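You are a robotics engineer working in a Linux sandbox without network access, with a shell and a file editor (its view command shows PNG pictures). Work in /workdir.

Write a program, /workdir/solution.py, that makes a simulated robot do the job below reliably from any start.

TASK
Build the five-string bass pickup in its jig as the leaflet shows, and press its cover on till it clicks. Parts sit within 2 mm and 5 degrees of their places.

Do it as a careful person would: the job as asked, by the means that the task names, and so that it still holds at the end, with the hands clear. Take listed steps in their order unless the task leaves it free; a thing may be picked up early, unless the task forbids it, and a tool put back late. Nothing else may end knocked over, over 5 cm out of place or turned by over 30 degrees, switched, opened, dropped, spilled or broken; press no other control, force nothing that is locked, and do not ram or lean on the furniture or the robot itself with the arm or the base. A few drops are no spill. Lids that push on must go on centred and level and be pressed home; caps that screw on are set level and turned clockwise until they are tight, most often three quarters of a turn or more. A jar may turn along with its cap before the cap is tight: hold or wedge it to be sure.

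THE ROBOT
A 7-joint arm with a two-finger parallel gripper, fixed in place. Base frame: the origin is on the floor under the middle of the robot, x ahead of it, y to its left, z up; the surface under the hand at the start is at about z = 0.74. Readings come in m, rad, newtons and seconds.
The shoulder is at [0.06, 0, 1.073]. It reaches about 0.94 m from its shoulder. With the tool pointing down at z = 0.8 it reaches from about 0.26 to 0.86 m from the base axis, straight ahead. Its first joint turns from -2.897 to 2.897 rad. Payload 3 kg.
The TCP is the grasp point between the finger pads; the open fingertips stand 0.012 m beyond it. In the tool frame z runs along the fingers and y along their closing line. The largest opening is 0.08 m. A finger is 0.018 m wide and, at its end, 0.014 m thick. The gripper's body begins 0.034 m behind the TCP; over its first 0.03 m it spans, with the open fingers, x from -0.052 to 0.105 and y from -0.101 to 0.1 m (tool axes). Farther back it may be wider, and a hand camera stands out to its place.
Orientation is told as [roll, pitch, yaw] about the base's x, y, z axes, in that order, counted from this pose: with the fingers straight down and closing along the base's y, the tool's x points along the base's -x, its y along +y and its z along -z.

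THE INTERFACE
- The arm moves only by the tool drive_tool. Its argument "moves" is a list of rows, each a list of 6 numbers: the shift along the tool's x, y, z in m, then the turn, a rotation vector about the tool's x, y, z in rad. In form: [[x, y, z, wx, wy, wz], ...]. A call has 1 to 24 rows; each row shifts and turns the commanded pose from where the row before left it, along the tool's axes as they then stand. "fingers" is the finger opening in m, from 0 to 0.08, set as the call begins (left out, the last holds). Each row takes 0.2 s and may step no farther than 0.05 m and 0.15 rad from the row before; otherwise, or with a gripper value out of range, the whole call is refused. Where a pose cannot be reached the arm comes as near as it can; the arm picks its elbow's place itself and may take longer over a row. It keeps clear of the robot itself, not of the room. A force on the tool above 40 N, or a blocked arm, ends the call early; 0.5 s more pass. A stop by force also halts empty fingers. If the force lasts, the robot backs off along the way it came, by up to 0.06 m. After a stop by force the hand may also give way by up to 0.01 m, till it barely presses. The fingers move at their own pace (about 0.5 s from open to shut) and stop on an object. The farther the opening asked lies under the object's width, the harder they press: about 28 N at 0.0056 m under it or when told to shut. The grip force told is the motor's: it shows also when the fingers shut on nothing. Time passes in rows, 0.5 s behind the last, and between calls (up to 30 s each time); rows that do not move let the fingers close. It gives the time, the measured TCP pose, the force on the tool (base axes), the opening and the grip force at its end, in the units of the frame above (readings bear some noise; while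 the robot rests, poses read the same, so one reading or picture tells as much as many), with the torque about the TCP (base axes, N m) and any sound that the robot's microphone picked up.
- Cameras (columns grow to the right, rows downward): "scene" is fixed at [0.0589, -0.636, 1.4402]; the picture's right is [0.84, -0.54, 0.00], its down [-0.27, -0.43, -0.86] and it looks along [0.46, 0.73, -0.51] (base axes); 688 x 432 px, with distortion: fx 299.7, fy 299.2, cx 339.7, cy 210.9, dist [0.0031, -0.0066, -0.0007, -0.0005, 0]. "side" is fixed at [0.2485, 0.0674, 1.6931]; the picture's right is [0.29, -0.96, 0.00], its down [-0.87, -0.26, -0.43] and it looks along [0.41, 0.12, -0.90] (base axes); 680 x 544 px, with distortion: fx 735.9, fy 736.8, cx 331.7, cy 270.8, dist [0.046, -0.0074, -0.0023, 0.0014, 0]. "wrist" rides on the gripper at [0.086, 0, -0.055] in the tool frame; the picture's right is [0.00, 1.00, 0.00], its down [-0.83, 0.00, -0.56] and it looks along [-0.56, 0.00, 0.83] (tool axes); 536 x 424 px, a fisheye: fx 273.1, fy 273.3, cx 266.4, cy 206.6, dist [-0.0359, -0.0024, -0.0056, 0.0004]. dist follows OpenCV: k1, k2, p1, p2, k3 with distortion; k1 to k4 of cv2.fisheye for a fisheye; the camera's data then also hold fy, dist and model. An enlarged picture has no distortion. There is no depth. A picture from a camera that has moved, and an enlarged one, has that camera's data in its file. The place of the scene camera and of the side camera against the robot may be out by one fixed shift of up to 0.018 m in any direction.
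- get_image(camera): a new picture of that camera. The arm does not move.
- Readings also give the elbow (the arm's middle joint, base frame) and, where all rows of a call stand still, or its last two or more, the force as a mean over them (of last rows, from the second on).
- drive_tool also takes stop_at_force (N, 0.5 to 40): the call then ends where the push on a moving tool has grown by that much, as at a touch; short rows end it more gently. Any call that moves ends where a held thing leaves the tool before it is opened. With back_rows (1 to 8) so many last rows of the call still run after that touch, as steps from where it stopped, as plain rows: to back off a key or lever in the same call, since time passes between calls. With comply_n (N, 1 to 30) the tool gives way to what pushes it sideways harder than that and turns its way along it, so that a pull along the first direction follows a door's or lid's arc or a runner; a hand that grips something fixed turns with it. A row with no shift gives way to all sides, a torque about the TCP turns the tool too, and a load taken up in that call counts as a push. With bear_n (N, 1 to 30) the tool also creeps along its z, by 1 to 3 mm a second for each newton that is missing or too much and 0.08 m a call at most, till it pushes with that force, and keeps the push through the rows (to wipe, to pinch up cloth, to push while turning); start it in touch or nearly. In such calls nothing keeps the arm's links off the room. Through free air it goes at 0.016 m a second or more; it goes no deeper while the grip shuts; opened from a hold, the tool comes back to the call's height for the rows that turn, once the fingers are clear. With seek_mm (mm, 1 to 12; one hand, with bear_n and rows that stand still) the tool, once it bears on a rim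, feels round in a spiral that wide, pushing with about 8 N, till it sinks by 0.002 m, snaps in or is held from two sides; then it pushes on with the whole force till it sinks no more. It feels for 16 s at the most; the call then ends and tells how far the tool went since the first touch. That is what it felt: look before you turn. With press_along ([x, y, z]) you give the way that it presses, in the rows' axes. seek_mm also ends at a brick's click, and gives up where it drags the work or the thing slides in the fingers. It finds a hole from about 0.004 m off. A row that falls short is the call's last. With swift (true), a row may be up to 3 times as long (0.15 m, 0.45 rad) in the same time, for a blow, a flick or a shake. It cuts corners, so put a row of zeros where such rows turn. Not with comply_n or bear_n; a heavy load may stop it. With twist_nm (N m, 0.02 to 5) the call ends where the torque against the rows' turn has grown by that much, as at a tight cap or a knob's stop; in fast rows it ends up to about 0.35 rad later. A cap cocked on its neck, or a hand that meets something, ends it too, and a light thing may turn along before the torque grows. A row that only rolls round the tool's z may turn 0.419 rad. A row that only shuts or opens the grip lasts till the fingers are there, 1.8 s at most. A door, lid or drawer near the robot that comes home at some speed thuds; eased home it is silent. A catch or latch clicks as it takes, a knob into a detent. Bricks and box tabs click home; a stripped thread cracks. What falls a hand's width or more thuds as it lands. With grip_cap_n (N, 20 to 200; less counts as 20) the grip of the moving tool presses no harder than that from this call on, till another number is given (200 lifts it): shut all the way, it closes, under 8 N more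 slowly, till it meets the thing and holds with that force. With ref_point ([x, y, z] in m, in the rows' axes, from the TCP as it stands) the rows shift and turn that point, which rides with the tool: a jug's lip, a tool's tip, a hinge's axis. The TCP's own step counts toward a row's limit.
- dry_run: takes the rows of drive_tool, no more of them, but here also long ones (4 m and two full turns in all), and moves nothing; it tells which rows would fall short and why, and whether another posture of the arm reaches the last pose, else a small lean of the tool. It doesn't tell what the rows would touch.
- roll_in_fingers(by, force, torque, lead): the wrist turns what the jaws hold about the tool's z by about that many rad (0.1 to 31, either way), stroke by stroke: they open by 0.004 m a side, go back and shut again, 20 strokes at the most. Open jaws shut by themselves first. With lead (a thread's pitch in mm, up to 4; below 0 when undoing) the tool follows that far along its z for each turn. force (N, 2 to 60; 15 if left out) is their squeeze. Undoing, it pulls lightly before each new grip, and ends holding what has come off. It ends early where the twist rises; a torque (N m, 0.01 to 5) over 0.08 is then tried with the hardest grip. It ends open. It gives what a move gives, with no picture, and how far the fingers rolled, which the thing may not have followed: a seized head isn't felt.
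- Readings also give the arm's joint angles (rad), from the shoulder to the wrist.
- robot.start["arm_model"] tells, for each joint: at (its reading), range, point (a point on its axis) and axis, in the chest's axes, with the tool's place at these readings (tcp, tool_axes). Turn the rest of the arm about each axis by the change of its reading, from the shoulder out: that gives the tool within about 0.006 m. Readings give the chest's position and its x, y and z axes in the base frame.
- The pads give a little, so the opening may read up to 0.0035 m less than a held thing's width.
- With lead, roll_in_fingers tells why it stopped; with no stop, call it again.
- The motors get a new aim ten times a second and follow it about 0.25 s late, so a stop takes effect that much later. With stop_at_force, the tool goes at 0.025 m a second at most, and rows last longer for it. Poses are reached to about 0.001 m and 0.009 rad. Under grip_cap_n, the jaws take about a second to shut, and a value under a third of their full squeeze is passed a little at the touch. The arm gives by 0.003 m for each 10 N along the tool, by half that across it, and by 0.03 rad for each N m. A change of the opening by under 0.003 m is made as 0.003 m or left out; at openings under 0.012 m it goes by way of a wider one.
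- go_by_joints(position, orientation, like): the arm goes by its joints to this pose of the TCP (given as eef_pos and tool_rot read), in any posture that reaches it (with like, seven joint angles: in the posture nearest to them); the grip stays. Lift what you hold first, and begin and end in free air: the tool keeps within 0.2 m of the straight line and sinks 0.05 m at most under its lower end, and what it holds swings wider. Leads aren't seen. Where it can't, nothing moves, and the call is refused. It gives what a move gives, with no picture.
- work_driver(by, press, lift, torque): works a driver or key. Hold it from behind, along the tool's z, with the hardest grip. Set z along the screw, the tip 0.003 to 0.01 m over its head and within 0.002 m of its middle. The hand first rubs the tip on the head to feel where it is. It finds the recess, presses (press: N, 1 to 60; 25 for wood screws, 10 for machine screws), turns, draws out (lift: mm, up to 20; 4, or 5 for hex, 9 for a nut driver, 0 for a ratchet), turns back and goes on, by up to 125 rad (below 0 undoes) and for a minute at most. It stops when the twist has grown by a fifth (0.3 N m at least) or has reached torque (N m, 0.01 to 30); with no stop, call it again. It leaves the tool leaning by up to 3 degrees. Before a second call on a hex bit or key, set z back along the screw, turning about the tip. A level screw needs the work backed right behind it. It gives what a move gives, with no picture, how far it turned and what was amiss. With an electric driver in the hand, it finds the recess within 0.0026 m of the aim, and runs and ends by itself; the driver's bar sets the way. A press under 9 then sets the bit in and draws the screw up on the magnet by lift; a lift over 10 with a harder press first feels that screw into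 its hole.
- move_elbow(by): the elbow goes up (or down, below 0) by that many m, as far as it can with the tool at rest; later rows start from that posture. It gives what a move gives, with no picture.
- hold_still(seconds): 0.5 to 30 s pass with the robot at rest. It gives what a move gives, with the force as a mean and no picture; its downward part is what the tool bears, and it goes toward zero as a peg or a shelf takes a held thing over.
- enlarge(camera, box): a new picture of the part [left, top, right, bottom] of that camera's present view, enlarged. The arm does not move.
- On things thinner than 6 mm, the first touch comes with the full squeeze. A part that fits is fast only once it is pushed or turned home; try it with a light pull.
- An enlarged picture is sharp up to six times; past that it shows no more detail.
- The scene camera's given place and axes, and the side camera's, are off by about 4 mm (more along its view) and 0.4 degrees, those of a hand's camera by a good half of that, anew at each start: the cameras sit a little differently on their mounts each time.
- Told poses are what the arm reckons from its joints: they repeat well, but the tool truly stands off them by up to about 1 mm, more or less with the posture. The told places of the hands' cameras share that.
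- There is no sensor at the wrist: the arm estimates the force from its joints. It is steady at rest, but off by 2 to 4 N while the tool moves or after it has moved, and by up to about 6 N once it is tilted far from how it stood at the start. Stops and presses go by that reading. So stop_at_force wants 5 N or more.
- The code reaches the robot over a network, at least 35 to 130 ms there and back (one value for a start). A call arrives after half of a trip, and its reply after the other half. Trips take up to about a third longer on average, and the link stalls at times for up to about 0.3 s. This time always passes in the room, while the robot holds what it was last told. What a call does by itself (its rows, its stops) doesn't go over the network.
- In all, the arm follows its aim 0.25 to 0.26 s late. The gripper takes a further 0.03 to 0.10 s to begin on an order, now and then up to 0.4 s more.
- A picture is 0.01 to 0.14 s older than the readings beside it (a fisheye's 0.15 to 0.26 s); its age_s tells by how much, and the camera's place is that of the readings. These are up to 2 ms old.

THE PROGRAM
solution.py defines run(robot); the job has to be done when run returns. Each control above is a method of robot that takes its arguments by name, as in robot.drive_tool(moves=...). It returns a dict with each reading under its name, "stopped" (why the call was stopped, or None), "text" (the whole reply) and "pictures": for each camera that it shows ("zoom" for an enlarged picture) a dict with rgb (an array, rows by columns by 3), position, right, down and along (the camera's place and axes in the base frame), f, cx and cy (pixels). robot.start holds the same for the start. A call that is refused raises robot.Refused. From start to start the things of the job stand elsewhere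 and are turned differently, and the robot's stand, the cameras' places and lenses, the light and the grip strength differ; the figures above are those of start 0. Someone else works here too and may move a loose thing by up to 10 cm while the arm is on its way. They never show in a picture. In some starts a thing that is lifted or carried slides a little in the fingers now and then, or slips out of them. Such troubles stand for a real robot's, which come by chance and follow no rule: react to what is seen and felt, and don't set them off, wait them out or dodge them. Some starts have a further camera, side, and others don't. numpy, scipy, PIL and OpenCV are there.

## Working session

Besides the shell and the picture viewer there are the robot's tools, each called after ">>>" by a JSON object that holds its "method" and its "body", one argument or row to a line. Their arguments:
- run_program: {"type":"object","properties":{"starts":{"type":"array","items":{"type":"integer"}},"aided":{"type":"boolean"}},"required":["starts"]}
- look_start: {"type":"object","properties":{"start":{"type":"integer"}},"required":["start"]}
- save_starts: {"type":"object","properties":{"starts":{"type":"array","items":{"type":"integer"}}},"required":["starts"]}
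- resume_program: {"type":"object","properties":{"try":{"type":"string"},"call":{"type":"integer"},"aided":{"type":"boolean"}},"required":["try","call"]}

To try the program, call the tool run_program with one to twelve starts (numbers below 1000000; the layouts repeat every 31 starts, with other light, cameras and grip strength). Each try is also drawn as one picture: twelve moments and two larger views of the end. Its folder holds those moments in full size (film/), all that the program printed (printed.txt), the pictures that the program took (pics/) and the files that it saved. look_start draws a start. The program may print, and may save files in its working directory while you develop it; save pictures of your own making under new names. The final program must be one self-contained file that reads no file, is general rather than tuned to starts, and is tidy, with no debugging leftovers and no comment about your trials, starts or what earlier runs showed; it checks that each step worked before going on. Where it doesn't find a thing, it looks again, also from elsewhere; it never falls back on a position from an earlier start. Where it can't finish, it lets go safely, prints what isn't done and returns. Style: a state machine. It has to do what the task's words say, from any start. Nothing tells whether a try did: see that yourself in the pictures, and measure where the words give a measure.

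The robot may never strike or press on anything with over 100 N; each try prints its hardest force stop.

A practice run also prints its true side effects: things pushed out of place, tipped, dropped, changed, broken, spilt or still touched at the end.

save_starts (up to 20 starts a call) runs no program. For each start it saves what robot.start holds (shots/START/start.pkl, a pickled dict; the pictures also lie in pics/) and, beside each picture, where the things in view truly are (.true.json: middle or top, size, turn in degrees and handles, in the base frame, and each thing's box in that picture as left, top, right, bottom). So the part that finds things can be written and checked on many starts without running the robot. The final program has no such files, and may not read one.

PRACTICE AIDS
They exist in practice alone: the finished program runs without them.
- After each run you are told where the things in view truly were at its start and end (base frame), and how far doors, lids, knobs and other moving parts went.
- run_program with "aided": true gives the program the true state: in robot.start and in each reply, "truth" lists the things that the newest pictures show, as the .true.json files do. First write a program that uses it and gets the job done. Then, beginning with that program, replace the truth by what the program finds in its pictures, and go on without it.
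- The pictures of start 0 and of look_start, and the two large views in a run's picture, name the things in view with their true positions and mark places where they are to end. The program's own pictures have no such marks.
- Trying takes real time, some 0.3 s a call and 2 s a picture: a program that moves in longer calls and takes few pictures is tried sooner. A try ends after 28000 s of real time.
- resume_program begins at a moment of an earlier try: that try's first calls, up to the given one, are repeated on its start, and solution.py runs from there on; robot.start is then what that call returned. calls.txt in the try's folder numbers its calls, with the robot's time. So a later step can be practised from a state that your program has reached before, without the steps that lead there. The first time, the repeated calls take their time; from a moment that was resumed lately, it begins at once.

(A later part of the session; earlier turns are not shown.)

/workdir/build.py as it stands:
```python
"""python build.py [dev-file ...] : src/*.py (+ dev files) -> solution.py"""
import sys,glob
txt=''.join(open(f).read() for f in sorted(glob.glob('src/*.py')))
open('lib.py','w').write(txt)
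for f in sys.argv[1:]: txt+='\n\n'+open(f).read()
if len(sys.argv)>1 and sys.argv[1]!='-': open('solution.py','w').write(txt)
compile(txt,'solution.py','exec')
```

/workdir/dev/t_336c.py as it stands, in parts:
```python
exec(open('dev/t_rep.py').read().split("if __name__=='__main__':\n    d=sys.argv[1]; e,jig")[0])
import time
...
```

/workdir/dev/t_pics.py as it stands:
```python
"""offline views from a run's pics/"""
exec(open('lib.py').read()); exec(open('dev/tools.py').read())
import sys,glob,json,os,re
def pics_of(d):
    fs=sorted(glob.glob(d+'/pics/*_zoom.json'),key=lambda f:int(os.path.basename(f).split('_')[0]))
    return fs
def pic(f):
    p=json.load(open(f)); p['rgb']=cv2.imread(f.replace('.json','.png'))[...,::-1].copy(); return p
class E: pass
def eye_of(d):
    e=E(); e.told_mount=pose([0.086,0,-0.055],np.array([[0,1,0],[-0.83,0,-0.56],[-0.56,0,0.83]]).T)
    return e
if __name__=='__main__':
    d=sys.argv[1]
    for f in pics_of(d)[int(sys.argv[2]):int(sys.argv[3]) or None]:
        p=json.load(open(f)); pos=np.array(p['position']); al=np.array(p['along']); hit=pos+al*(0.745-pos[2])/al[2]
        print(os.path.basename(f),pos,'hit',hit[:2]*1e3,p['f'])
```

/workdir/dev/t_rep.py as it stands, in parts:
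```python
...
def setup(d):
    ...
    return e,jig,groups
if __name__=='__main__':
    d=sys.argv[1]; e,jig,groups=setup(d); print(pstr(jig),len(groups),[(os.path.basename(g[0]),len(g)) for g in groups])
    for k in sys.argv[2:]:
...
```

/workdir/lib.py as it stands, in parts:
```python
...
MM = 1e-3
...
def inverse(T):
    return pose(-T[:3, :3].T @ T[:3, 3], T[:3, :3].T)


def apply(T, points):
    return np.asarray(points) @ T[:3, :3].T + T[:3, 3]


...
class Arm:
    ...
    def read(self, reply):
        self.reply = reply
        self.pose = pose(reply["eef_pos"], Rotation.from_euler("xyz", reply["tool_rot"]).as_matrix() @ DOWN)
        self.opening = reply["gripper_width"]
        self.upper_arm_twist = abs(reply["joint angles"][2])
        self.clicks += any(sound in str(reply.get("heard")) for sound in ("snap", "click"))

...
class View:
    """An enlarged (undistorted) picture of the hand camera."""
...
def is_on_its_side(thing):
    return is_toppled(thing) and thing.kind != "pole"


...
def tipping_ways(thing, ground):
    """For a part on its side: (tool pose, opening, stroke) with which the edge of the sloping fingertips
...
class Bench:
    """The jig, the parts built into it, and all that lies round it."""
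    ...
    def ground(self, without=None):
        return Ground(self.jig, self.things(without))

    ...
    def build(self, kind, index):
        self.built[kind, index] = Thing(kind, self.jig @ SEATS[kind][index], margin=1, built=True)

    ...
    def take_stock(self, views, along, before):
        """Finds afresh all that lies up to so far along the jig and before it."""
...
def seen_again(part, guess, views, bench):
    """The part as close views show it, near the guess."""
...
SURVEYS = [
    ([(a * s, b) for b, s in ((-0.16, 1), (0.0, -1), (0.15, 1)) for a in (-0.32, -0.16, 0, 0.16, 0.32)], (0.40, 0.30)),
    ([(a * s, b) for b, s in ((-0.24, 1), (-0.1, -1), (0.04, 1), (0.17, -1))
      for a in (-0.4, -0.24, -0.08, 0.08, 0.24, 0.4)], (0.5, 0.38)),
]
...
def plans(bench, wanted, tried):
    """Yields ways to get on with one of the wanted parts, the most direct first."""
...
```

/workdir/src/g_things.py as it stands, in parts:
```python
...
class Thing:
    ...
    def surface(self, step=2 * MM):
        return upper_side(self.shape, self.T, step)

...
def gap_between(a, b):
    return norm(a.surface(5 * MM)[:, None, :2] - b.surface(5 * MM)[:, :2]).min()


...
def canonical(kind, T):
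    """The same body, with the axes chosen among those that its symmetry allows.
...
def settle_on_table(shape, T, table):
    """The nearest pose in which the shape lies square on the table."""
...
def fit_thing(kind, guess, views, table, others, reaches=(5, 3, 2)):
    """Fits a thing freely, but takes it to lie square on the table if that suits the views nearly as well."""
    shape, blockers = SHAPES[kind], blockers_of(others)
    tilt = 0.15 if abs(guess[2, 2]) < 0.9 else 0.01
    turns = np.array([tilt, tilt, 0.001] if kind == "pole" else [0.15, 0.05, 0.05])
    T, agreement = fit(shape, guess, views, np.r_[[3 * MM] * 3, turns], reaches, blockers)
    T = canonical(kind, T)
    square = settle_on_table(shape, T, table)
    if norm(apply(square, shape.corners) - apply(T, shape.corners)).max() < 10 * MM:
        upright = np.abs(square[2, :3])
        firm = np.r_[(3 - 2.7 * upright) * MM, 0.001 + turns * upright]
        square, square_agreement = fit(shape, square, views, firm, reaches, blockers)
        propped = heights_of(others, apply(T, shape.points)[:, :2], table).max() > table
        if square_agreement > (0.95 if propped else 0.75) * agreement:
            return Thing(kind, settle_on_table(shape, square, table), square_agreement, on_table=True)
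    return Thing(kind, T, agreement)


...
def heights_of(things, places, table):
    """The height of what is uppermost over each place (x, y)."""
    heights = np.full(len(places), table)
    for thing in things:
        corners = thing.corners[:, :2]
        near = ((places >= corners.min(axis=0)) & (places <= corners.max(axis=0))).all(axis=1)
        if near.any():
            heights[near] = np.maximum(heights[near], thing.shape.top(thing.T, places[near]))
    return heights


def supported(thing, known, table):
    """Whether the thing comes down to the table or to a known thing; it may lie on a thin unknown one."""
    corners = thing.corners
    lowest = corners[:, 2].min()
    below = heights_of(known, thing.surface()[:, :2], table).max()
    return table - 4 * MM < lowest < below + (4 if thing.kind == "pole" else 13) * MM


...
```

View /workdir/v/a.png

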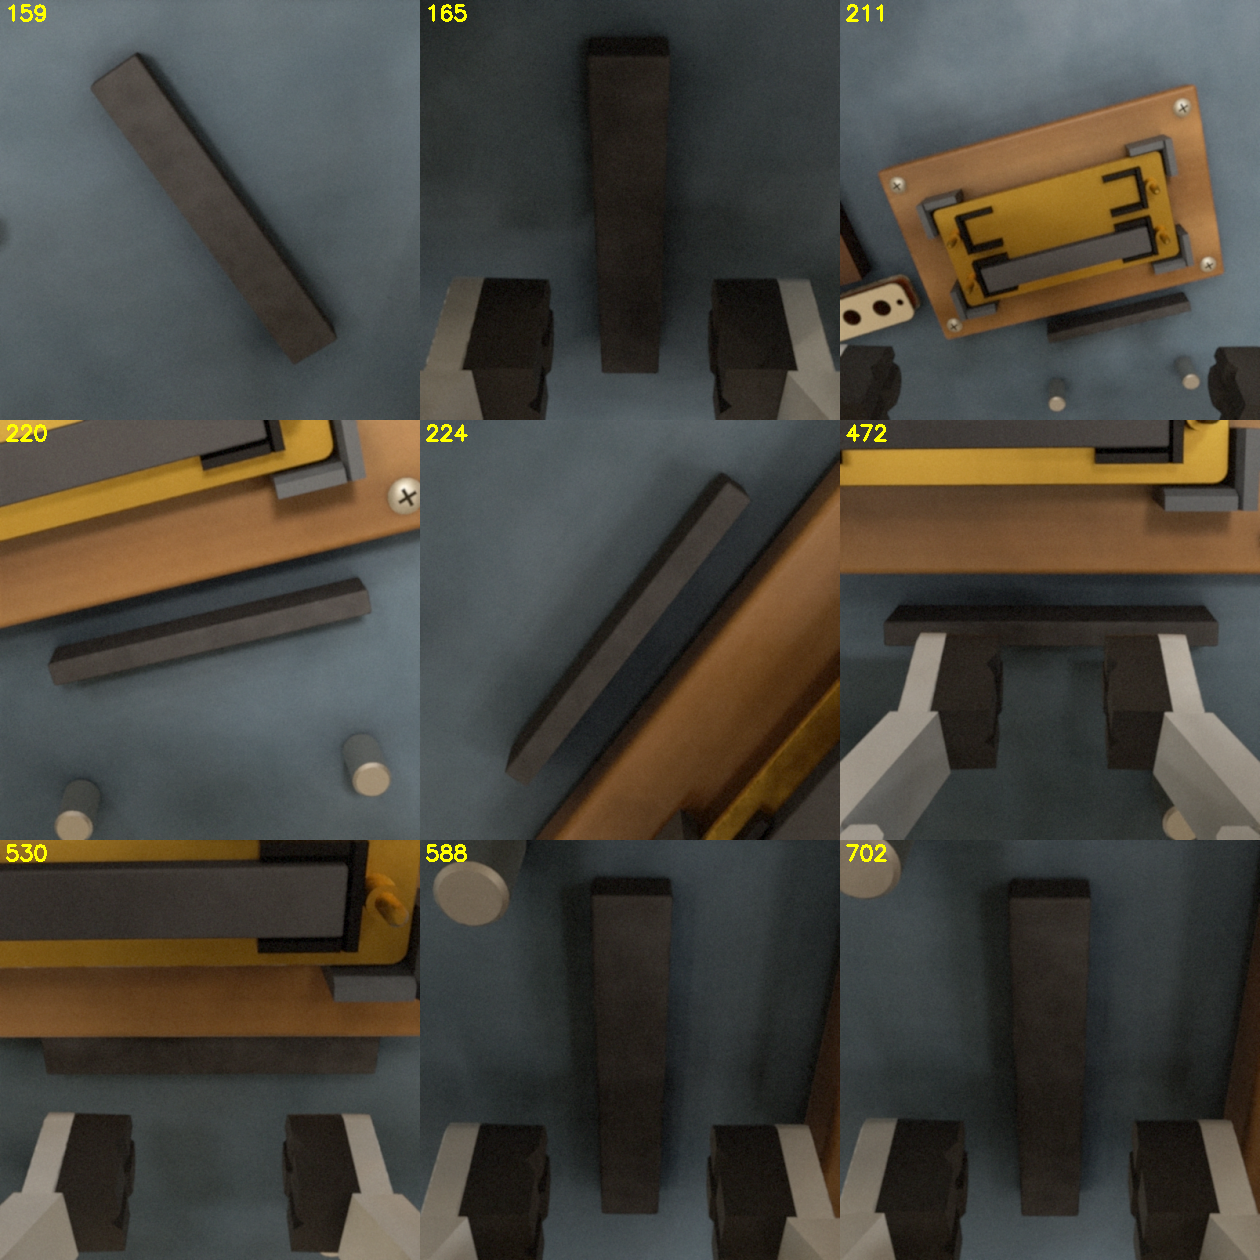

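```bash
cd /workdir && cat src/h_plan.py
```

```text
# ---------------------------------------------------------------- room for the hand

class Ground:
    """The heights of the table and of the things on it."""

    SPAN = 700

    def __init__(self, jig, things):
        self.table = jig[2, 3]
        self.low = np.round(jig[:2, 3] / MM).astype(int) - self.SPAN
        self.heights = np.full((2 * self.SPAN,) * 2, self.table, np.float32)
        for thing in things:
            low, patch = thing.height_map
            x, y = low - self.low
            window = self.heights[y:y + patch.shape[0], x:x + patch.shape[1]]
            np.maximum(window, patch, out=window)

    def cells(self, points):
        x, y = np.clip(np.rint(points[:, :2] / MM).astype(int) - self.low, 0, 2 * self.SPAN - 1).T
        return y, x

    def under(self, points):
        return self.heights[self.cells(points)]

    def room(self, points):
        """How far the points could sink before one of them touches."""
        return (points[:, 2] - self.under(points)).min()

    def hand_room(self, tool, opening):
        return self.room(apply(tool, hand_points(round(opening, 3))))


def lean_of(tool):
    return np.arccos(np.clip(-tool[2, 2], -1, 1))


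def strain_of(tool):
    """A cost for poses that the arm takes less easily; infinite for those it cannot take."""
    radius, _, _, twist, _, inward = to_polar(tool)
    if not in_range(tool, 4 * MM) or lean_of(tool) > 0.8 or inward > 0.25 + 2 * max(radius - 0.35, 0):
        return np.inf
    return 3 * lean_of(tool) + 0.3 * abs(twist - MID_TWIST) + 60 * max(0.02 - spare_reach(tool), 0)


def route(start, goal, ground, body):
    """Poses that take the body (points in the tool frame) up, across and to just above the goal."""
    a, b = to_polar(start), to_polar(goal)
    for rise, pull in sorted(itertools.product((0, -0.015, 0.03, 0.07, 0.13), (0, 0.05, 0.12, 0.2)), key=norm):
        height = ground.table + 0.08 + rise
        vias = [from_polar([max(p[0] - back, min(p[0] + 0.02, 0.38)), p[1], max(p[2], height), *p[3:]])
                for p, back in ((a, 0), (a, pull), (b, pull), (b, 0))]
        across = [T for p, q in zip(vias, vias[1:]) for T in arc(p, q, 20 * MM)]
        least = min(12 * MM, *[ground.room(apply(T, body)) - 2 * MM for T in (vias[0], vias[-1])])
        if least > -2 * MM and all(spare_reach(T) > 0 and ground.room(apply(T, body)) > least for T in across):
            legs = [arc(p, q, 40 * MM) for p, q in zip(vias, vias[1:]) if not np.allclose(p, q)]
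            return line(start, vias[0], 25 * MM) + [T for leg in [vias[:1], *legs] for T in leg + leg[-1:]]
    raise Trouble("there is no clear way for the hand")


# ---------------------------------------------------------------- choosing grasps

# For each kind of part (mm): how deep the fingertips may go down its sides (the best first), how far
# above its seat it begins to enter, how far above its seat it may be let go, how well it has to be
# lined up, and the opening with which the fingertips press on it.
Handling = namedtuple("Handling", "depths entry drop play span")
HANDLING = {
    "plate": Handling((6, 4, 1.9), 7.0, 1.0, 0.7, 16),
    "magnet": Handling((5.2, 4.2, 3.4, 2.7), 4.4, 3.3, 0.35, 28),
    "coil": Handling((9, 6.5, 4.2, 3.2), 8.0, 5.5, 0.6, 50),
    "pole": Handling((7, 5.5), 12.0, 8.0, 0.35, 0),
    "cover": Handling((14, 10, 6), 23.0, 0.5, 0.6, 80),
}
RELEASE = 4 * MM
TIP_HALF = 6.5 * MM
# If the hand leans more than this over a seat, its camera sees the seat too flatly to line a part up.
SEAT_LEAN = 0.4

# tool: where the hand shuts; opening: how it comes there; held: the part's pose in the tool frame.
Grasp = namedtuple("Grasp", "tool opening width held cost")
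# tool: where the hand lets go; goal: the part's pose at rest; drop: how far above it that is.
Placing = namedtuple("Placing", "tool goal drop cost")


def is_toppled(thing):
    return thing.T[2, 2] < 0.7


def is_on_its_side(thing):
    return is_toppled(thing) and thing.kind != "pole"


def is_lying_pole(thing):
    return is_toppled(thing) and thing.kind == "pole"


def grasp_frame(thing):
    """A frame in the middle of the part's upper side, x along it, with its length and its width."""
    length, width, height = thing.shape.high - thing.shape.low
    middle = thing.T @ shift(*thing.shape.middle)
    if not is_toppled(thing):
        return thing.T @ shift(z=SIDES[thing.kind] * MM), length, width
    if thing.kind == "pole":
        return middle @ turn(Y * np.pi / 2 * np.sign(thing.T[2, 0])) @ shift(z=width / 2), height, width
    return middle @ turn(-X * np.pi / 2) @ shift(z=width / 2), length, height


def fingertips_at(frame, x, y, depth, yaw, pitch):
    """The tool pose with the fingertips so deep under a place on the frame (in mm and degrees)."""
    yaw, pitch = np.radians([yaw, pitch])
    tip = frame @ shift(x * MM, y * MM, TIP_HALF * abs(np.sin(pitch)) - depth * MM)
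    return tip @ turn(Z * yaw) @ turn(Y * pitch) @ pose(axes=DOWN) @ shift(z=-FINGERTIP)


def grasp_options(thing, easy):
    """(cost, width, x, y, depth, yaw, pitch) of the ways to take a part, the best first."""
    _, length, width = grasp_frame(thing)
    depths, yaws = HANDLING[thing.kind].depths, (0, 180)
    pitches = (-8, 0, 8) if easy else range(-32, 33, 8)
    offsets = [x for x in ((-16, 0, 16) if easy else range(-40, 41, 8)) if abs(x) * MM < length / 2 - 10 * MM]
    if is_lying_pole(thing):
        depths, offsets, pitches = (8.9, 7.2), (-6, -3, 0, 3, 6), (45,) if easy else (*pitches, 41, 45)
    elif thing.kind == "pole":
        offsets, yaws = (0,), range(0, 360, 15)
    elif is_toppled(thing):
        depths = (9, 6, 4)
    if easy:
        depths = depths[-1:] if thing.kind == "plate" else depths[:1]
    ways = [(abs(x) / 25, width, x, 0, yaw, depths) for x in offsets for yaw in yaws]
    if is_lying_pole(thing) and not easy:
        ways += [(0.5 + abs(y) / 10, length, 0, y, yaw, (*depths, 3.8)) for y in (0, -3, 3, -6, 6) for yaw in (90, 270)]
    elif thing.kind == "pole" and not easy:
        ways += [(1, width, *apply(turn(Z * np.radians(yaw)), X * x)[:2], yaw, depths) for x in (-3, 3) for yaw in yaws]
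    return sorted((cost + abs(pitch) / 15 + 0.3 * rank, span, x, y, depth, yaw, pitch)
                  for cost, span, x, y, yaw, choice in ways for pitch in pitches for rank, depth in enumerate(choice))


def way_in(tool):
    """The direction from which the hand comes down on a part: as upright as the fingers allow."""
    return unit(Z - tool[:3, 1] * tool[2, 1])


def risk_of(thing, tool, ground):
    """A cost for the ways in which the grasp of a pole may go wrong.

    A lying one is squeezed out if its middle is beyond the fingertips; round a standing one they need play."""
    if is_lying_pole(thing):
        return np.inf if apply(inverse(tool), thing.middle)[2] > FINGERTIP + 1.1 * MM else 0
    if thing.kind == "pole":
        return 2 * any(ground.hand_room(tool @ shift(x * MM), 12 * MM) < 0 for x in (-2.5, 2.5))
    return 0


def grasps(thing, ground, easy=False):
    """Yields the grasps for which there is room, roughly the best first."""
    frame = grasp_frame(thing)[0]
    least_room = -0.7 * MM if thing.kind == "plate" else 0.3 * MM
    gaps = (22,) if easy else (14, 9, 5)
    for cost, width, *place in grasp_options(thing, easy):
        tool = fingertips_at(frame, *place)
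        cost += strain_of(tool) + risk_of(thing, tool, ground)
        if cost == np.inf or ground.hand_room(tool, width) < least_room:
            continue
        above = shift(*way_in(tool) * 12 * MM) @ tool
        for gap in gaps:
            if all(ground.hand_room(T, width + gap * MM) > least_room for T in (tool, above)):
                yield Grasp(tool, width + gap * MM, width, inverse(tool) @ thing.T, cost + 10 / gap)
                break


def is_easy(kind, T, ground):
    """Whether a part that comes to rest at this pose has ample room to be taken."""
    thing = Thing(kind, canonical(kind, settle_on_table(SHAPES[kind], T, ground.table)))
    return ground.room(thing.surface()) > 1 * MM and any(grasps(thing, ground, easy=True))


def best_placing(held, width, goals, ground, most_drop, most_lean=np.inf):
    """The best way to bring a held part to one of the goals, or None."""
    best = None
    for goal in goals:
        tool = goal @ inverse(held)
        cost = strain_of(tool)
        if cost < (best.cost if best else np.inf) and lean_of(tool) < most_lean:
            drop = max(0.0, 0.4 * MM - min(ground.hand_room(tool, width + gap) for gap in (0, RELEASE)))
            if drop <= most_drop and (best is None or cost + 100 * drop < best.cost):
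                best = Placing(shift(z=drop) @ tool, goal, drop, cost + 100 * drop)
    return best


def is_among(tool, tools):
    return any((np.abs(difference(tool, other)) < np.repeat([2 * MM, 0.06], 3)).all() for other in tools)


def best_grasp(part, goals, ground, most_drop, most_lean, tried):
    """The best untried grasp with which the part can also be brought to one of the goals, or None."""
    untried = (grasp for grasp in grasps(part, ground) if not is_among(grasp.tool, tried))
    pairs = ((grasp, best_placing(grasp.held, grasp.width, goals, ground, most_drop, most_lean)) for grasp in untried)
    good = (grasp._replace(cost=grasp.cost + placing.cost) for grasp, placing in pairs if placing)
    return min(itertools.islice(good, 50), key=lambda grasp: grasp.cost, default=None)


# ---------------------------------------------------------------- sliding and tipping a part

DRAG_STEP = 6 * MM


def presses(thing, ground):
    """(tool pose, opening) with which the fingertips rest on the part, one behind the other; the best first."""
    frame, length, _ = grasp_frame(thing)
    ways = [(0, HANDLING[thing.kind].span * MM, 0, 0)]
    ways += [(1 + abs(x) / 10 + abs(askew) / 15, 0, x, askew)
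             for x in (0, -12, 12, -22, 22) for askew in (0, -20, 20) if abs(x) * MM < length / 2]
    found = []
    for (cost, opening, x, askew), y, yaw, pitch in itertools.product(ways, (0, -4, 4), (90, 270), range(-40, 41, 5)):
        tool = fingertips_at(frame, x, y, 0, yaw + askew, pitch)
        cost += strain_of(tool) + abs(y) / 4
        if cost < np.inf and ground.hand_room(tool, opening) > 0:
            found.append((cost, tool, opening))
    return [way[1:] for way in sorted(found, key=lambda way: way[0])]


def drag_path(thing, tool, opening, ground):
    """The shortest way (level shifts) along which the part slides to where it is easy to take, or None."""
    underside = thing.surface(3 * MM) - Z * (SIDES[thing.kind] * MM - 2 * MM)
    underside[:, 2] = np.maximum(underside[:, 2], thing.corners[:, 2].min() + 2 * MM)

    def blocked(offset):
        points = underside + offset
        return (ground.under(points) > points[:, 2]).sum()

    queue, seen = [(0.0, [(0, 0)], blocked(0))], set()
    while queue:
        length, path, rubbing = heapq.heappop(queue)
        cell = path[-1]
        if cell in seen or len(path) > 26:
            continue
        seen.add(cell)
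        moved = shift(*np.multiply(cell, DRAG_STEP)) @ thing.T
        if rubbing == 0 and len(path) > 2 and is_easy(thing.kind, moved, ground):
            return np.array(path[1:]) * DRAG_STEP
        for dx, dy in itertools.product((-1, 0, 1), repeat=2):
            following = (cell[0] + dx, cell[1] + dy)
            offset = np.r_[following, 0] * DRAG_STEP
            hand = shift(*offset) @ tool
            if (following not in seen and blocked(offset) <= rubbing and in_range(hand, 2 * MM)
                    and ground.hand_room(hand, opening) > 0):
                cost = length + np.hypot(dx, dy) + 0.05 * blocked(offset)
                heapq.heappush(queue, (cost, path + [following], blocked(offset)))
    return None


def tipping_ways(thing, ground):
    """For a part on its side: (tool pose, opening, stroke) with which the edge of the sloping fingertips
    bears on it, just behind an upper edge, and leans it over till it falls flat; the best first."""
    _, height, thickness = thing.shape.high - thing.shape.low
    opening, stroke, found = 20 * MM, 0.9 * height, []
    for side, facing, slope in itertools.product((0, np.pi), (0, np.pi), np.radians((36, 28))):
        pivot = flat_pose(*thing.middle[:2], ground.table, yaw_of(thing.T) + side) @ shift(y=thickness / 2)
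        fingers = turn(-X * slope) @ shift(0, -TIP_HALF, FINGERTIP) @ turn(Z * (np.pi / 2 + facing)) @ pose(axes=DOWN)
        tools = [pivot @ shift(0, y - 2 * MM, z) @ fingers for z in (height, 3 * MM) for y in (0, stroke / 2, stroke)]
        landing = apply(pivot, grid((-0.052, -thickness - height / 2), (0.052, height + 4 * MM), 2 * MM) @ np.eye(2, 3))
        if ground.under(landing).max() < ground.table + MM and all(ground.hand_room(T, opening) > MM for T in tools):
            found.append((max(map(strain_of, tools)) - 10 * slope, tools[0], opening, pivot[:2, 1] * stroke))
    return [way[1:] for way in sorted(found, key=lambda way: way[0]) if way[0] < np.inf]
```

```bash
cd /workdir && cat > dev/t_330.py <<'EOF'
exec(open('dev/t_rep.py').read().split("if __name__=='__main__':\n    d=sys.argv[1]; e,jig")[0])
import time,pickle
d='runs/064_start330'
e,jig,groups=setup(d); fs=pics_of(d); print(len(groups))
for k in map(int,sys.argv[1:]):
    i=fs.index(groups[k][-1]); t0=time.time()
    views=[View(pic(f),e,0.08) for f in groups[k]+fs[i+1:i+3]]
    b=Bench(jig); b.build('plate',0); b.build('magnet',0)
    b.take_stock(views,*SURVEYS[len(views)>17][1])
    m=[t for t in b.loose if t.kind=='magnet'][0]
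    cv=[View(pic(f),e,0.08) for f in fs[i+3:i+5]]
    seen=m
    for n in (1,2): seen=seen_again(m,seen.T,cv[:n],b)
    b.loose.remove(m); b.loose.append(seen); seen.close_views=cv
    print('survey',k,m.middle*1e3,m.agreement,'->',seen.middle*1e3,seen.agreement,seen.on_table,is_on_its_side(seen), apply(inverse(jig),seen.middle)*1e3)
    print('  gaps',sorted((round(gap_between(o,seen)*1e3),o.kind) for o in b.loose if o is not seen)[:5])
    print('  tipping',len(list(tipping_ways(seen,b.ground(without=seen)))))
    print('  plans',[(p.state.name,p.part.kind) for p in itertools.islice(plans(b,[seen],[]),4)])
    pickle.dump((jig,[(t.kind,t.T,t.on_table) for t in b.loose],[(t.kind,t.T) for t in b.stands],[t.T for t in b.leaflet]),open(f'v/b330_{k}.pkl','wb'))
EOF
export OMP_NUM_THREADS=1 OPENBLAS_NUM_THREADS=1; python dev/t_330.py 1 3 > v/n1.txt 2>&1 & python dev/t_330.py 2 5; wait; cat v/n1.txt
```

```text
12
survey 2 [483.54 519.45 746.11] 0.6936105209015375 -> [479.87 519.86 739.58] 0.6031957715504591 False True [-19.2   59.31  -0.54]
  gaps [(38, 'pole'), (40, 'pole'), (77, 'coil'), (113, 'pole'), (132, 'cover')]
  tipping 0
  plans []
survey 5 [483.79 519.76 746.11] 0.7605656204455956 -> [483.53 520.21 746.11] 0.6154185822489724 True True [-16.87  62.15   6.  ]
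  gaps [(36, 'pole'), (40, 'pole'), (77, 'coil'), (110, 'pole'), (128, 'cover')]
  tipping 1
  plans [('TIP', 'magnet'), ('DRAG', 'magnet'), ('DRAG', 'magnet'), ('DRAG', 'magnet')]
12
survey 1 [483.72 519.79 746.11] 0.7486227839896409 -> [480.24 519.64 738.94] 0.623326809435256 False True [-18.79  59.42  -1.17]
  gaps [(37, 'pole'), (40, 'pole'), (76, 'coil'), (112, 'pole'), (132, 'cover')]
  tipping 0
  plans []
survey 3 [483.62 519.78 746.11] 0.7341635307392765 -> [480.44 519.41 739.6 ] 0.6277192919725617 False True [-18.49  59.39  -0.52]
  gaps [(37, 'pole'), (40, 'pole'), (78, 'coil'), (115, 'pole'), (133, 'cover')]
  tipping 0
  plans []
```

```bash
cd /workdir && python - <<'EOF'
p='src/g_things.py'; s=open(p).read()
s=s.replace('''    """Fits a thing freely, but takes it to lie square on the table if that suits the views nearly as well."""
''','''    """Fits a thing freely, but takes it to lie square on the table if that suits the views nearly as well.

    A pose that sinks into the table counts for nothing."""
''')
s=s.replace('''    T = canonical(kind, T)
    square = settle_on_table(shape, T, table)
''','''    T = canonical(kind, T)
    if apply(T, shape.corners)[:, 2].min() < table - 4 * MM:
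        agreement = 0.0
    square = settle_on_table(shape, T, table)
''')
s=s.replace('''    corners = thing.corners
    lowest = corners[:, 2].min()
    below = heights_of(known, thing.surface()[:, :2], table).max()
    return table - 4 * MM < lowest < below + (4 if thing.kind == "pole" else 13) * MM
''','''    below = heights_of(known, thing.surface()[:, :2], table).max()
    return thing.corners[:, 2].min() < below + (4 if thing.kind == "pole" else 13) * MM
''')
open(p,'w').write(s)
EOF
python build.py; export OMP_NUM_THREADS=1 OPENBLAS_NUM_THREADS=1; python dev/t_330.py 1 3 > v/n1.txt 2>&1 & python dev/t_330.py 2 4; wait; cat v/n1.txt
```

```text
12
survey 2 [483.54 519.45 746.11] 0.6936105209015375 -> [483.36 520.04 746.11] 0.589495667648397 True True [-16.88  61.91   6.  ]
  gaps [(36, 'pole'), (40, 'pole'), (77, 'coil'), (110, 'pole'), (128, 'cover')]
  tipping 1
  plans [('TIP', 'magnet'), ('DRAG', 'magnet'), ('DRAG', 'magnet'), ('DRAG', 'magnet')]
survey 4 [483.45 519.8  746.11] 0.7198923266023715 -> [483.63 520.14 746.11] 0.5497680145625695 True True [-16.76  62.17   6.  ]
  gaps [(37, 'pole'), (40, 'pole'), (78, 'coil'), (114, 'pole'), (133, 'cover')]
  tipping 1
  plans [('TIP', 'magnet'), ('DRAG', 'magnet'), ('DRAG', 'magnet'), ('DRAG', 'magnet')]
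12
survey 1 [483.72 519.79 746.11] 0.7486227839896409 -> [483.57 520.03 746.11] 0.6199919659449415 True True [-16.72  62.05   6.  ]
  gaps [(36, 'pole'), (40, 'pole'), (76, 'coil'), (110, 'pole'), (128, 'cover')]
  tipping 1
  plans [('TIP', 'magnet'), ('DRAG', 'magnet'), ('DRAG', 'magnet'), ('DRAG', 'magnet')]
survey 3 [483.62 519.78 746.11] 0.7341635307392765 -> [483.67 519.94 746.11] 0.5866955278475796 True True [-16.58  62.06   6.  ]
  gaps [(36, 'pole'), (40, 'pole'), (76, 'coil'), (110, 'pole'), (128, 'cover')]
  tipping 1
  plans [('TIP', 'magnet'), ('DRAG', 'magnet'), ('DRAG', 'magnet'), ('DRAG', 'magnet')]
```

```bash
cd /workdir && export OMP_NUM_THREADS=1 OPENBLAS_NUM_THREADS=1
(python dev/t_all2.py runs/055_* runs/062_* runs/063_start31* runs/063_start320 runs/063_start321 > v/n1.txt 2>&1 &) ; timeout 570 python dev/t_all2.py runs/056_* runs/064_* runs/063_start32[345] > v/n2.txt 2>&1; cat v/n1.txt v/n2.txt | awk '{ if (NF>8) print; else n++ } END {print n, "clean"}'
```

```text
056_start326 L 16 15 16 16 2 23s GHOST [('coil', [51.0, 639.0, 746.0], 0.58)] MISSED [('coil', [34.0, 636.0, 749.0])]
29 clean
```

```bash
cd /workdir && python build.py && cp lib.py solution.py && awk 'length>120' solution.py; rm -rf v/src_065; cp -r src v/src_065; md5sum solution.py; python -m pyflakes solution.py 2>&1 | head; grep -n "open(\|pickle\|truth" solution.py
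```

```text
00df6c125995cd99103aa9c469329d5c  solution.py
python3.13: No module named pyflakes
```

>>> {"method": "run_program", "body": {
  "starts": [367,361,338,340,341,357]
}}

```text
start 367: the program ran to its end; ended at 920 s after 516 calls; force stops 0; side effects: none; picture: runs/065_start367/film.png
truly, at the start (base frame, m): brass baseplate middle [0.335, 0.469, 0.757], turned 21.0 degrees; bar magnet middle [0.241, 0.517, 0.743], turned -87.0 degrees; pickup coil middle [0.524, 0.5, 0.746], turned 140.0 degrees; bar magnet middle [0.428, 0.334, 0.743], turned 101.0 degrees; pickup coil middle [0.451, 0.776, 0.746], turned 17.0 degrees; steel pole middle [0.56, 0.144, 0.748], turned -1.0 degrees; steel pole middle [0.63, 0.379, 0.748], turned 36.0 degrees; steel pole middle [0.542, 0.213, 0.748], turned 155.0 degrees; steel pole middle [0.706, 0.256, 0.748], turned -57.0 degrees; steel pole middle [0.392, 0.42, 0.748], turned 156.0 degrees; steel pole middle [0.558, 0.535, 0.748], turned -37.0 degrees; steel pole middle [0.534, 0.553, 0.748], turned 100.0 degrees; steel pole middle [0.511, 0.59, 0.748], turned 124.0 degrees; steel pole middle [0.365, 0.217, 0.748], turned -3.0 degrees; steel pole middle [0.578, 0.444, 0.748], turned -61.0 degrees; pickup cover middle [0.738, 0.341, 0.75], turned -34.0 degrees
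truly, at the end (base frame, m): brass baseplate middle [0.451, 0.466, 0.77], turned 135.0 degrees; bar magnet middle [0.443, 0.458, 0.767], turned -45.0 degrees; pickup coil middle [0.459, 0.474, 0.776], turned 135.0 degrees; bar magnet middle [0.46, 0.474, 0.767], turned 135.0 degrees; pickup coil middle [0.443, 0.458, 0.776], turned -45.0 degrees; steel pole middle [0.468, 0.433, 0.778], turned 30.0 degrees; steel pole middle [0.419, 0.482, 0.778], turned 56.0 degrees; steel pole middle [0.443, 0.458, 0.778], turned 170.0 degrees; steel pole middle [0.456, 0.445, 0.778], turned -29.0 degrees; steel pole middle [0.435, 0.499, 0.778], turned 170.0 degrees; steel pole middle [0.46, 0.474, 0.778], turned -21.0 degrees; steel pole middle [0.447, 0.486, 0.778], turned 115.0 degrees; steel pole middle [0.484, 0.449, 0.778], turned 136.0 degrees; steel pole middle [0.431, 0.47, 0.778], turned 11.0 degrees; steel pole middle [0.472, 0.462, 0.778], turned -44.0 degrees; pickup cover middle [0.451, 0.466, 0.774], turned -45.0 degrees
The pickup is built and its cover has clicked home.

start 361: the program ran to its end; ended at 969 s after 554 calls; force stops 0; side effects: none; picture: runs/065_start361/film.png
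truly, at the start (base frame, m): brass baseplate middle [0.339, 0.518, 0.763], turned 120.0 degrees; bar magnet middle [0.523, 0.626, 0.743], turned -177.0 degrees; pickup coil middle [0.564, 0.385, 0.746], turned -41.0 degrees; bar magnet middle [0.421, 0.568, 0.752], turned -75.0 degrees; pickup coil middle [0.408, 0.763, 0.755], turned 94.0 degrees; steel pole middle [0.319, 0.381, 0.748], turned 60.0 degrees; steel pole middle [0.493, 0.574, 0.748], turned -80.0 degrees; steel pole middle [0.323, 0.346, 0.748], turned 29.0 degrees; steel pole middle [0.543, 0.517, 0.748], turned 59.0 degrees; steel pole middle [0.597, 0.42, 0.748], turned 35.0 degrees; steel pole middle [0.264, 0.356, 0.748], turned 83.0 degrees; steel pole middle [0.562, 0.091, 0.748], turned 175.0 degrees; steel pole middle [0.441, 0.326, 0.748], turned 150.0 degrees; steel pole middle [0.668, 0.281, 0.748], turned -80.0 degrees; steel pole middle [0.366, 0.358, 0.748], turned 134.0 degrees; pickup cover middle [0.685, 0.44, 0.75], turned 0.0 degrees
truly, at the end (base frame, m): brass baseplate middle [0.451, 0.466, 0.77], turned 135.0 degrees; bar magnet middle [0.443, 0.458, 0.767], turned 135.0 degrees; pickup coil middle [0.443, 0.458, 0.776], turned -45.0 degrees; bar magnet middle [0.459, 0.474, 0.767], turned -45.0 degrees; pickup coil middle [0.459, 0.474, 0.776], turned 135.0 degrees; steel pole middle [0.418, 0.483, 0.778], turned 43.0 degrees; steel pole middle [0.447, 0.487, 0.778], turned -80.0 degrees; steel pole middle [0.431, 0.47, 0.778], turned 13.0 degrees; steel pole middle [0.435, 0.499, 0.778], turned 73.0 degrees; steel pole middle [0.484, 0.449, 0.778], turned 50.0 degrees; steel pole middle [0.443, 0.458, 0.778], turned 67.0 degrees; steel pole middle [0.468, 0.433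, 0.778], turned -154.0 degrees; steel pole middle [0.472, 0.462, 0.778], turned 180.0 degrees; steel pole middle [0.455, 0.446, 0.778], turned -59.0 degrees; steel pole middle [0.459, 0.474, 0.778], turned 159.0 degrees; pickup cover middle [0.451, 0.466, 0.774], turned 135.0 degrees
The pickup is built and its cover has clicked home.

start 338: the program ran to its end; ended at 4674 s after 1993 calls; force stops 0; side effects: none; picture: runs/065_start338/film.png
truly, at the start (base frame, m): brass baseplate middle [0.271, 0.536, 0.755], turned 142.0 degrees; bar magnet middle [0.134, 0.617, 0.743], turned -170.0 degrees; pickup coil middle [0.534, 0.572, 0.746], turned -138.0 degrees; bar magnet middle [0.488, 0.497, 0.743], turned 101.0 degrees; pickup coil middle [0.484, 0.596, 0.746], turned 48.0 degrees; steel pole middle [0.378, 0.644, 0.748], turned 50.0 degrees; steel pole middle [0.425, 0.668, 0.748], turned 165.0 degrees; steel pole middle [0.608, 0.267, 0.748], turned 51.0 degrees; steel pole middle [0.424, 0.361, 0.748], turned -99.0 degrees; steel pole middle [0.596, 0.58, 0.748], turned -146.0 degrees; steel pole middle [0.314, 0.422, 0.748], turned 84.0 degrees; steel pole middle [0.528, 0.512, 0.748], turned -102.0 degrees; steel pole middle [0.342, 0.468, 0.748], turned -173.0 degrees; steel pole middle [0.263, 0.375, 0.748], turned -85.0 degrees; steel pole middle [0.615, 0.352, 0.748], turned -16.0 degrees; pickup cover middle [0.633, 0.453, 0.75], turned 99.0 degrees
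truly, at the end (base frame, m): brass baseplate middle [0.387, 0.53, 0.774], turned 135.0 degrees; bar magnet middle [0.132, 0.615, 0.743], turned 120.0 degrees; pickup coil middle [0.534, 0.572, 0.746], turned -138.0 degrees; bar magnet middle [0.488, 0.497, 0.743], turned 101.0 degrees; pickup coil middle [0.484, 0.596, 0.746], turned 48.0 degrees; steel pole middle [0.378, 0.644, 0.748], turned 50.0 degrees; steel pole middle [0.425, 0.668, 0.748], turned 165.0 degrees; steel pole middle [0.608, 0.267, 0.748], turned 51.0 degrees; steel pole middle [0.424, 0.361, 0.748], turned -99.0 degrees; steel pole middle [0.596, 0.58, 0.748], turned -146.0 degrees; steel pole middle [0.314, 0.422, 0.748], turned 84.0 degrees; steel pole middle [0.528, 0.512, 0.748], turned -102.0 degrees; steel pole middle [0.331, 0.458, 0.748], turned 136.0 degrees; steel pole middle [0.263, 0.375, 0.748], turned -85.0 degrees; steel pole middle [0.615, 0.352, 0.748], turned -16.0 degrees; pickup cover middle [0.633, 0.453, 0.75], turned 99.0 degrees
Not done: 1 x plate not fitted, 2 x magnet not fitted, 2 x coil not fitted, 10 x pole not fitted, 1 x cover not fitted, the cover has not clicked
Last trouble: stopped in row 4: the held thing left the tool; the commanded pose is now the measured one

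start 340: the program ran to its end; ended at 964 s after 543 calls; force stops 0; side effects: none; picture: runs/065_start340/film.png
truly, at the start (base frame, m): brass baseplate middle [0.155, 0.682, 0.756], turned -33.0 degrees; bar magnet middle [0.089, 0.571, 0.743], turned -79.0 degrees; pickup coil middle [-0.056, 0.596, 0.76], turned 33.0 degrees; bar magnet middle [0.113, 0.495, 0.743], turned -21.0 degrees; pickup coil middle [-0.016, 0.532, 0.761], turned 172.0 degrees; steel pole middle [0.168, 0.442, 0.748], turned 126.0 degrees; steel pole middle [0.285, 0.687, 0.748], turned 176.0 degrees; steel pole middle [0.326, 0.724, 0.748], turned -133.0 degrees; steel pole middle [0.388, 0.462, 0.748], turned 80.0 degrees; steel pole middle [0.5, 0.526, 0.748], turned 160.0 degrees; steel pole middle [0.251, 0.44, 0.748], turned 77.0 degrees; steel pole middle [0.322, 0.469, 0.748], turned -174.0 degrees; steel pole middle [0.381, 0.764, 0.748], turned -22.0 degrees; steel pole middle [0.386, 0.669, 0.748], turned -133.0 degrees; steel pole middle [0.286, 0.654, 0.748], turned -179.0 degrees; pickup cover middle [0.515, 0.675, 0.75], turned -166.0 degrees
truly, at the end (base frame, m): brass baseplate middle [0.191, 0.598, 0.77], turned 0.0 degrees; bar magnet middle [0.191, 0.61, 0.767], turned 0.0 degrees; pickup coil middle [0.191, 0.587, 0.776], turned 0.0 degrees; bar magnet middle [0.191, 0.587, 0.767], turned 0.0 degrees; pickup coil middle [0.191, 0.61, 0.776], turned 180.0 degrees; steel pole middle [0.191, 0.61, 0.778], turned 156.0 degrees; steel pole middle [0.173, 0.61, 0.778], turned -153.0 degrees; steel pole middle [0.156, 0.587, 0.778], turned -123.0 degrees; steel pole middle [0.191, 0.587, 0.778], turned 107.0 degrees; steel pole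 middle [0.226, 0.587, 0.778], turned -155.0 degrees; steel pole middle [0.208, 0.61, 0.778], turned 121.0 degrees; steel pole middle [0.225, 0.61, 0.778], turned -129.0 degrees; steel pole middle [0.208, 0.587, 0.778], turned 35.0 degrees; steel pole middle [0.173, 0.587, 0.778], turned -104.0 degrees; steel pole middle [0.156, 0.61, 0.778], turned -135.0 degrees; pickup cover middle [0.191, 0.598, 0.774], turned 180.0 degrees
The pickup is built and its cover has clicked home.

start 341: the program ran to its end; ended at 869 s after 489 calls; force stops 0; side effects: none; picture: runs/065_start341/film.png
truly, at the start (base frame, m): brass baseplate middle [0.736, 0.428, 0.748], turned -11.0 degrees; bar magnet middle [0.535, 0.255, 0.743], turned 5.0 degrees; pickup coil middle [0.7, 0.083, 0.746], turned 46.0 degrees; bar magnet middle [0.515, 0.42, 0.756], turned 103.0 degrees; pickup coil middle [0.717, 0.233, 0.746], turned -118.0 degrees; steel pole middle [0.644, -0.03, 0.748], turned -106.0 degrees; steel pole middle [0.491, 0.173, 0.748], turned 35.0 degrees; steel pole middle [0.663, 0.26, 0.748], turned 84.0 degrees; steel pole middle [0.778, 0.134, 0.748], turned 90.0 degrees; steel pole middle [0.762, -0.067, 0.748], turned 155.0 degrees; steel pole middle [0.646, -0.124, 0.748], turned 119.0 degrees; steel pole middle [0.775, -0.098, 0.748], turned 48.0 degrees; steel pole middle [0.653, 0.005, 0.748], turned 134.0 degrees; steel pole middle [0.468, -0.053, 0.748], turned -170.0 degrees; steel pole middle [0.637, -0.082, 0.748], turned -170.0 degrees; pickup cover middle [0.49, 0.095, 0.75], turned -87.0 degrees
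truly, at the end (base frame, m): brass baseplate middle [0.598, 0.16, 0.77], turned -90.0 degrees; bar magnet middle [0.61, 0.16, 0.767], turned 90.0 degrees; pickup coil middle [0.61, 0.16, 0.776], turned 90.0 degrees; bar magnet middle [0.587, 0.16, 0.767], turned 90.0 degrees; pickup coil middle [0.587, 0.16, 0.776], turned -90.0 degrees; steel pole middle [0.61, 0.125, 0.778], turned -91.0 degrees; steel pole middle [0.61, 0.195, 0.778], turned 33.0 degrees; steel pole middle [0.61, 0.178, 0.778], turned 69.0 degrees; steel pole middle [0.61, 0.143, 0.778], turned 135.0 degrees; steel pole middle [0.587, 0.16, 0.778], turned 143.0 degrees; steel pole middle [0.587, 0.143, 0.778], turned 134.0 degrees; steel pole middle [0.587, 0.125, 0.778], turned 58.0 degrees; steel pole middle [0.61, 0.16, 0.778], turned 147.0 degrees; steel pole middle [0.587, 0.178, 0.778], turned -148.0 degrees; steel pole middle [0.587, 0.195, 0.778], turned -149.0 degrees; pickup cover middle [0.598, 0.16, 0.774], turned -90.0 degrees
The pickup is built and its cover has clicked home.

start 357: the program ran to its end; ended at 1311 s after 725 calls; force stops 0; side effects: none; picture: runs/065_start357/film.png
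truly, at the start (base frame, m): brass baseplate middle [0.086, 0.461, 0.756], turned 106.0 degrees; bar magnet middle [0.059, 0.572, 0.752], turned 2.0 degrees; pickup coil middle [0.034, 0.636, 0.749], turned -170.0 degrees; bar magnet middle [0.255, 0.523, 0.743], turned 12.0 degrees; pickup coil middle [0.356, 0.715, 0.746], turned 17.0 degrees; steel pole middle [0.391, 0.519, 0.748], turned 149.0 degrees; steel pole middle [0.444, 0.642, 0.748], turned 168.0 degrees; steel pole middle [0.342, 0.503, 0.748], turned 121.0 degrees; steel pole middle [0.457, 0.715, 0.748], turned -40.0 degrees; steel pole middle [0.456, 0.582, 0.748], turned -133.0 degrees; steel pole middle [0.211, 0.637, 0.748], turned 95.0 degrees; steel pole middle [0.649, 0.582, 0.748], turned 76.0 degrees; steel pole middle [0.354, 0.468, 0.748], turned 87.0 degrees; steel pole middle [0.281, 0.484, 0.748], turned -98.0 degrees; steel pole middle [0.49, 0.518, 0.748], turned 171.0 degrees; pickup cover middle [0.599, 0.674, 0.75], turned 124.0 degrees
truly, at the end (base frame, m): brass baseplate middle [0.341, 0.598, 0.77], turned 180.0 degrees; bar magnet middle [0.34, 0.587, 0.767], turned 0.0 degrees; pickup coil middle [0.341, 0.586, 0.776], turned 180.0 degrees; bar magnet middle [0.34, 0.61, 0.767], turned 0.0 degrees; pickup coil middle [0.341, 0.61, 0.776], turned 0.0 degrees; steel pole middle [0.306, 0.61, 0.778], turned 165.0 degrees; steel pole middle [0.341, 0.61, 0.778], turned -148.0 degrees; steel pole middle [0.323, 0.61, 0.778], turned 166.0 degrees; steel pole middle [0.341, 0.586, 0.778], turned -10.0 degrees; steel pole middle [0.358, 0.61, 0.778], turned -88.0 degrees; steel pole middle [0.323, 0.587, 0.778], turned 106.0 degrees; steel pole middle [0.376, 0.586, 0.778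], turned 148.0 degrees; steel pole middle [0.306, 0.587, 0.778], turned 103.0 degrees; steel pole middle [0.376, 0.61, 0.778], turned -54.0 degrees; steel pole middle [0.358, 0.586, 0.778], turned 36.0 degrees; pickup cover middle [0.341, 0.598, 0.774], turned -180.0 degrees
The pickup is built and its cover has clicked home.
```

```bash
cd /workdir && python dev/t_pics.py runs/065_start338 0 0 | awk '{print $1, $(NF-2), $(NF-1), $NF}' | awk '{split($1,a,"_"); if (a[1]+0>55 && a[1]+0<700) print}' | python -c "
import sys
prev=None
for l in sys.stdin:
    f=float(l.split()[-1])
    if prev is None or abs(f-prev)>0.3: print(l.strip().replace('_zoom.json',''),end=' ; ')
    prev=f
"
```

```text
056 [717.4 408.67] 549.7 ; 061 [274.25 539.14] 833.8 ; 067 [269.16 536.19] 811.6 ; 072 [261.24 520.39] 507.9 ; 081 45.07 643.06] 549.7 ; 117 [270.38 539.95] 823.5 ; 122 522.9 ] 619.8 ; 132 [398.47 518.62] 480.3 ; 135 [400.25 515.99] 486.2 ; 145 641.8 ] 549.7 ; 180 [395.6 536.13] 825.4 ; 184 531.2 ] 814.7 ; 189 [393.64 522.51] 641.3 ; 201 [399.45 517.68] 459.9 ; 203 [403.31 514.29] 476.3 ; 209 [403.35 514.86] 470.2 ; 214 [402.7 514.72] 477.0 ; 221 [402.07 515.15] 468.6 ; 230 [402.54 515.61] 458.1 ; 237 [402.06 514.96] 462.9 ; 254 [217.03 489.94] 782.0 ; 259 [229.84 467.14] 619.8 ; 268 [398.33 519.65] 473.6 ; 271 [401.29 515.54] 493.7 ; 276 [400.45 516.47] 488.9 ; 279 [400.88 516.82] 503.6 ; 287 [399.96 517.05] 492.5 ; 295 [398.46 518.69] 475.0 ; 302 [396.06 520.88] 461.3 ; 311 [393.64 523.27] 448.5 ; 318 [389.39 533.87] 570.3 ; 322 [382.75 530.72] 503.2 ; 332 [389.44 534.19] 570.3 ; 336 [383.48 531.11] 507.4 ; 346 [389.55 533.55] 567.5 ; 351 [381.76 531.11] 502.2 ; 356 45.1 641.73] 549.7 ; 389 [392.32 540.75] 820.3 ; 393 [375.18 534.21] 815.3 ; 398 [391.82 527.28] 638.3 ; 409 [400.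 517.82] 461.3 ; 411 [402.07 514.35] 468.6 ; 416 [402.92 513.93] 476.3 ; 423 [402.93 514.15] 473.8 ; 425 [401.69 515.65] 468.6 ; 431 515.2 ] 471.1 ; 433 [401.14 516.69] 463.9 ; 439 515.1 ] 473.6 ; 441 [400.81 516.23] 462.9 ; 447 [401.13 516.29] 456.0 ; 463 [217.2 489.65] 782.0 ; 467 [228.83 466.38] 619.1 ; 478 [399.14 518.29] 479.9 ; 481 [401.86 515.74] 495.2 ; 486 [401.34 515.03] 492.7 ; 488 [400.37 517.25] 508.9 ; 496 [390.6 533.4] 570.5 ; 501 [382.12 531.33] 503.2 ; 510 [390.3 533.29] 570.5 ; 514 [381.8 531.27] 502.2 ; 523 [390.11 533.84] 566.9 ; 527 [381.57 530.66] 504.8 ; 533 642.4 ] 549.7 ; 566 537.7 ] 820.3 ; 570 [375.54 530.66] 815.3 ; 574 [392.9 525.55] 638.6 ; 584 [401. 517.15] 462.3 ; 586 [402.84 514.03] 472.5 ; 591 513.8 ] 470.8 ; 605 [390.24 534.17] 570.3 ; 609 [382.01 531.14] 503.2 ; 618 [390.02 533.87] 570.5 ; 622 [382.56 530.51] 505.8 ; 632 [389.37 533.45] 570.3 ; 636 [382.08 529.94] 502.2 ; 641 45.68 642.65] 549.7 ; 674 [395.04 538.02] 820.3 ; 678 [376.36 532.23] 814.7 ; 682 [394.46 523.74] 643.6 ; 693 [399.69 517.37] 462.5 ; 695 [403.32 513.76] 476.5 ; 699 [402.85 514.79] 469.4 ; 
```

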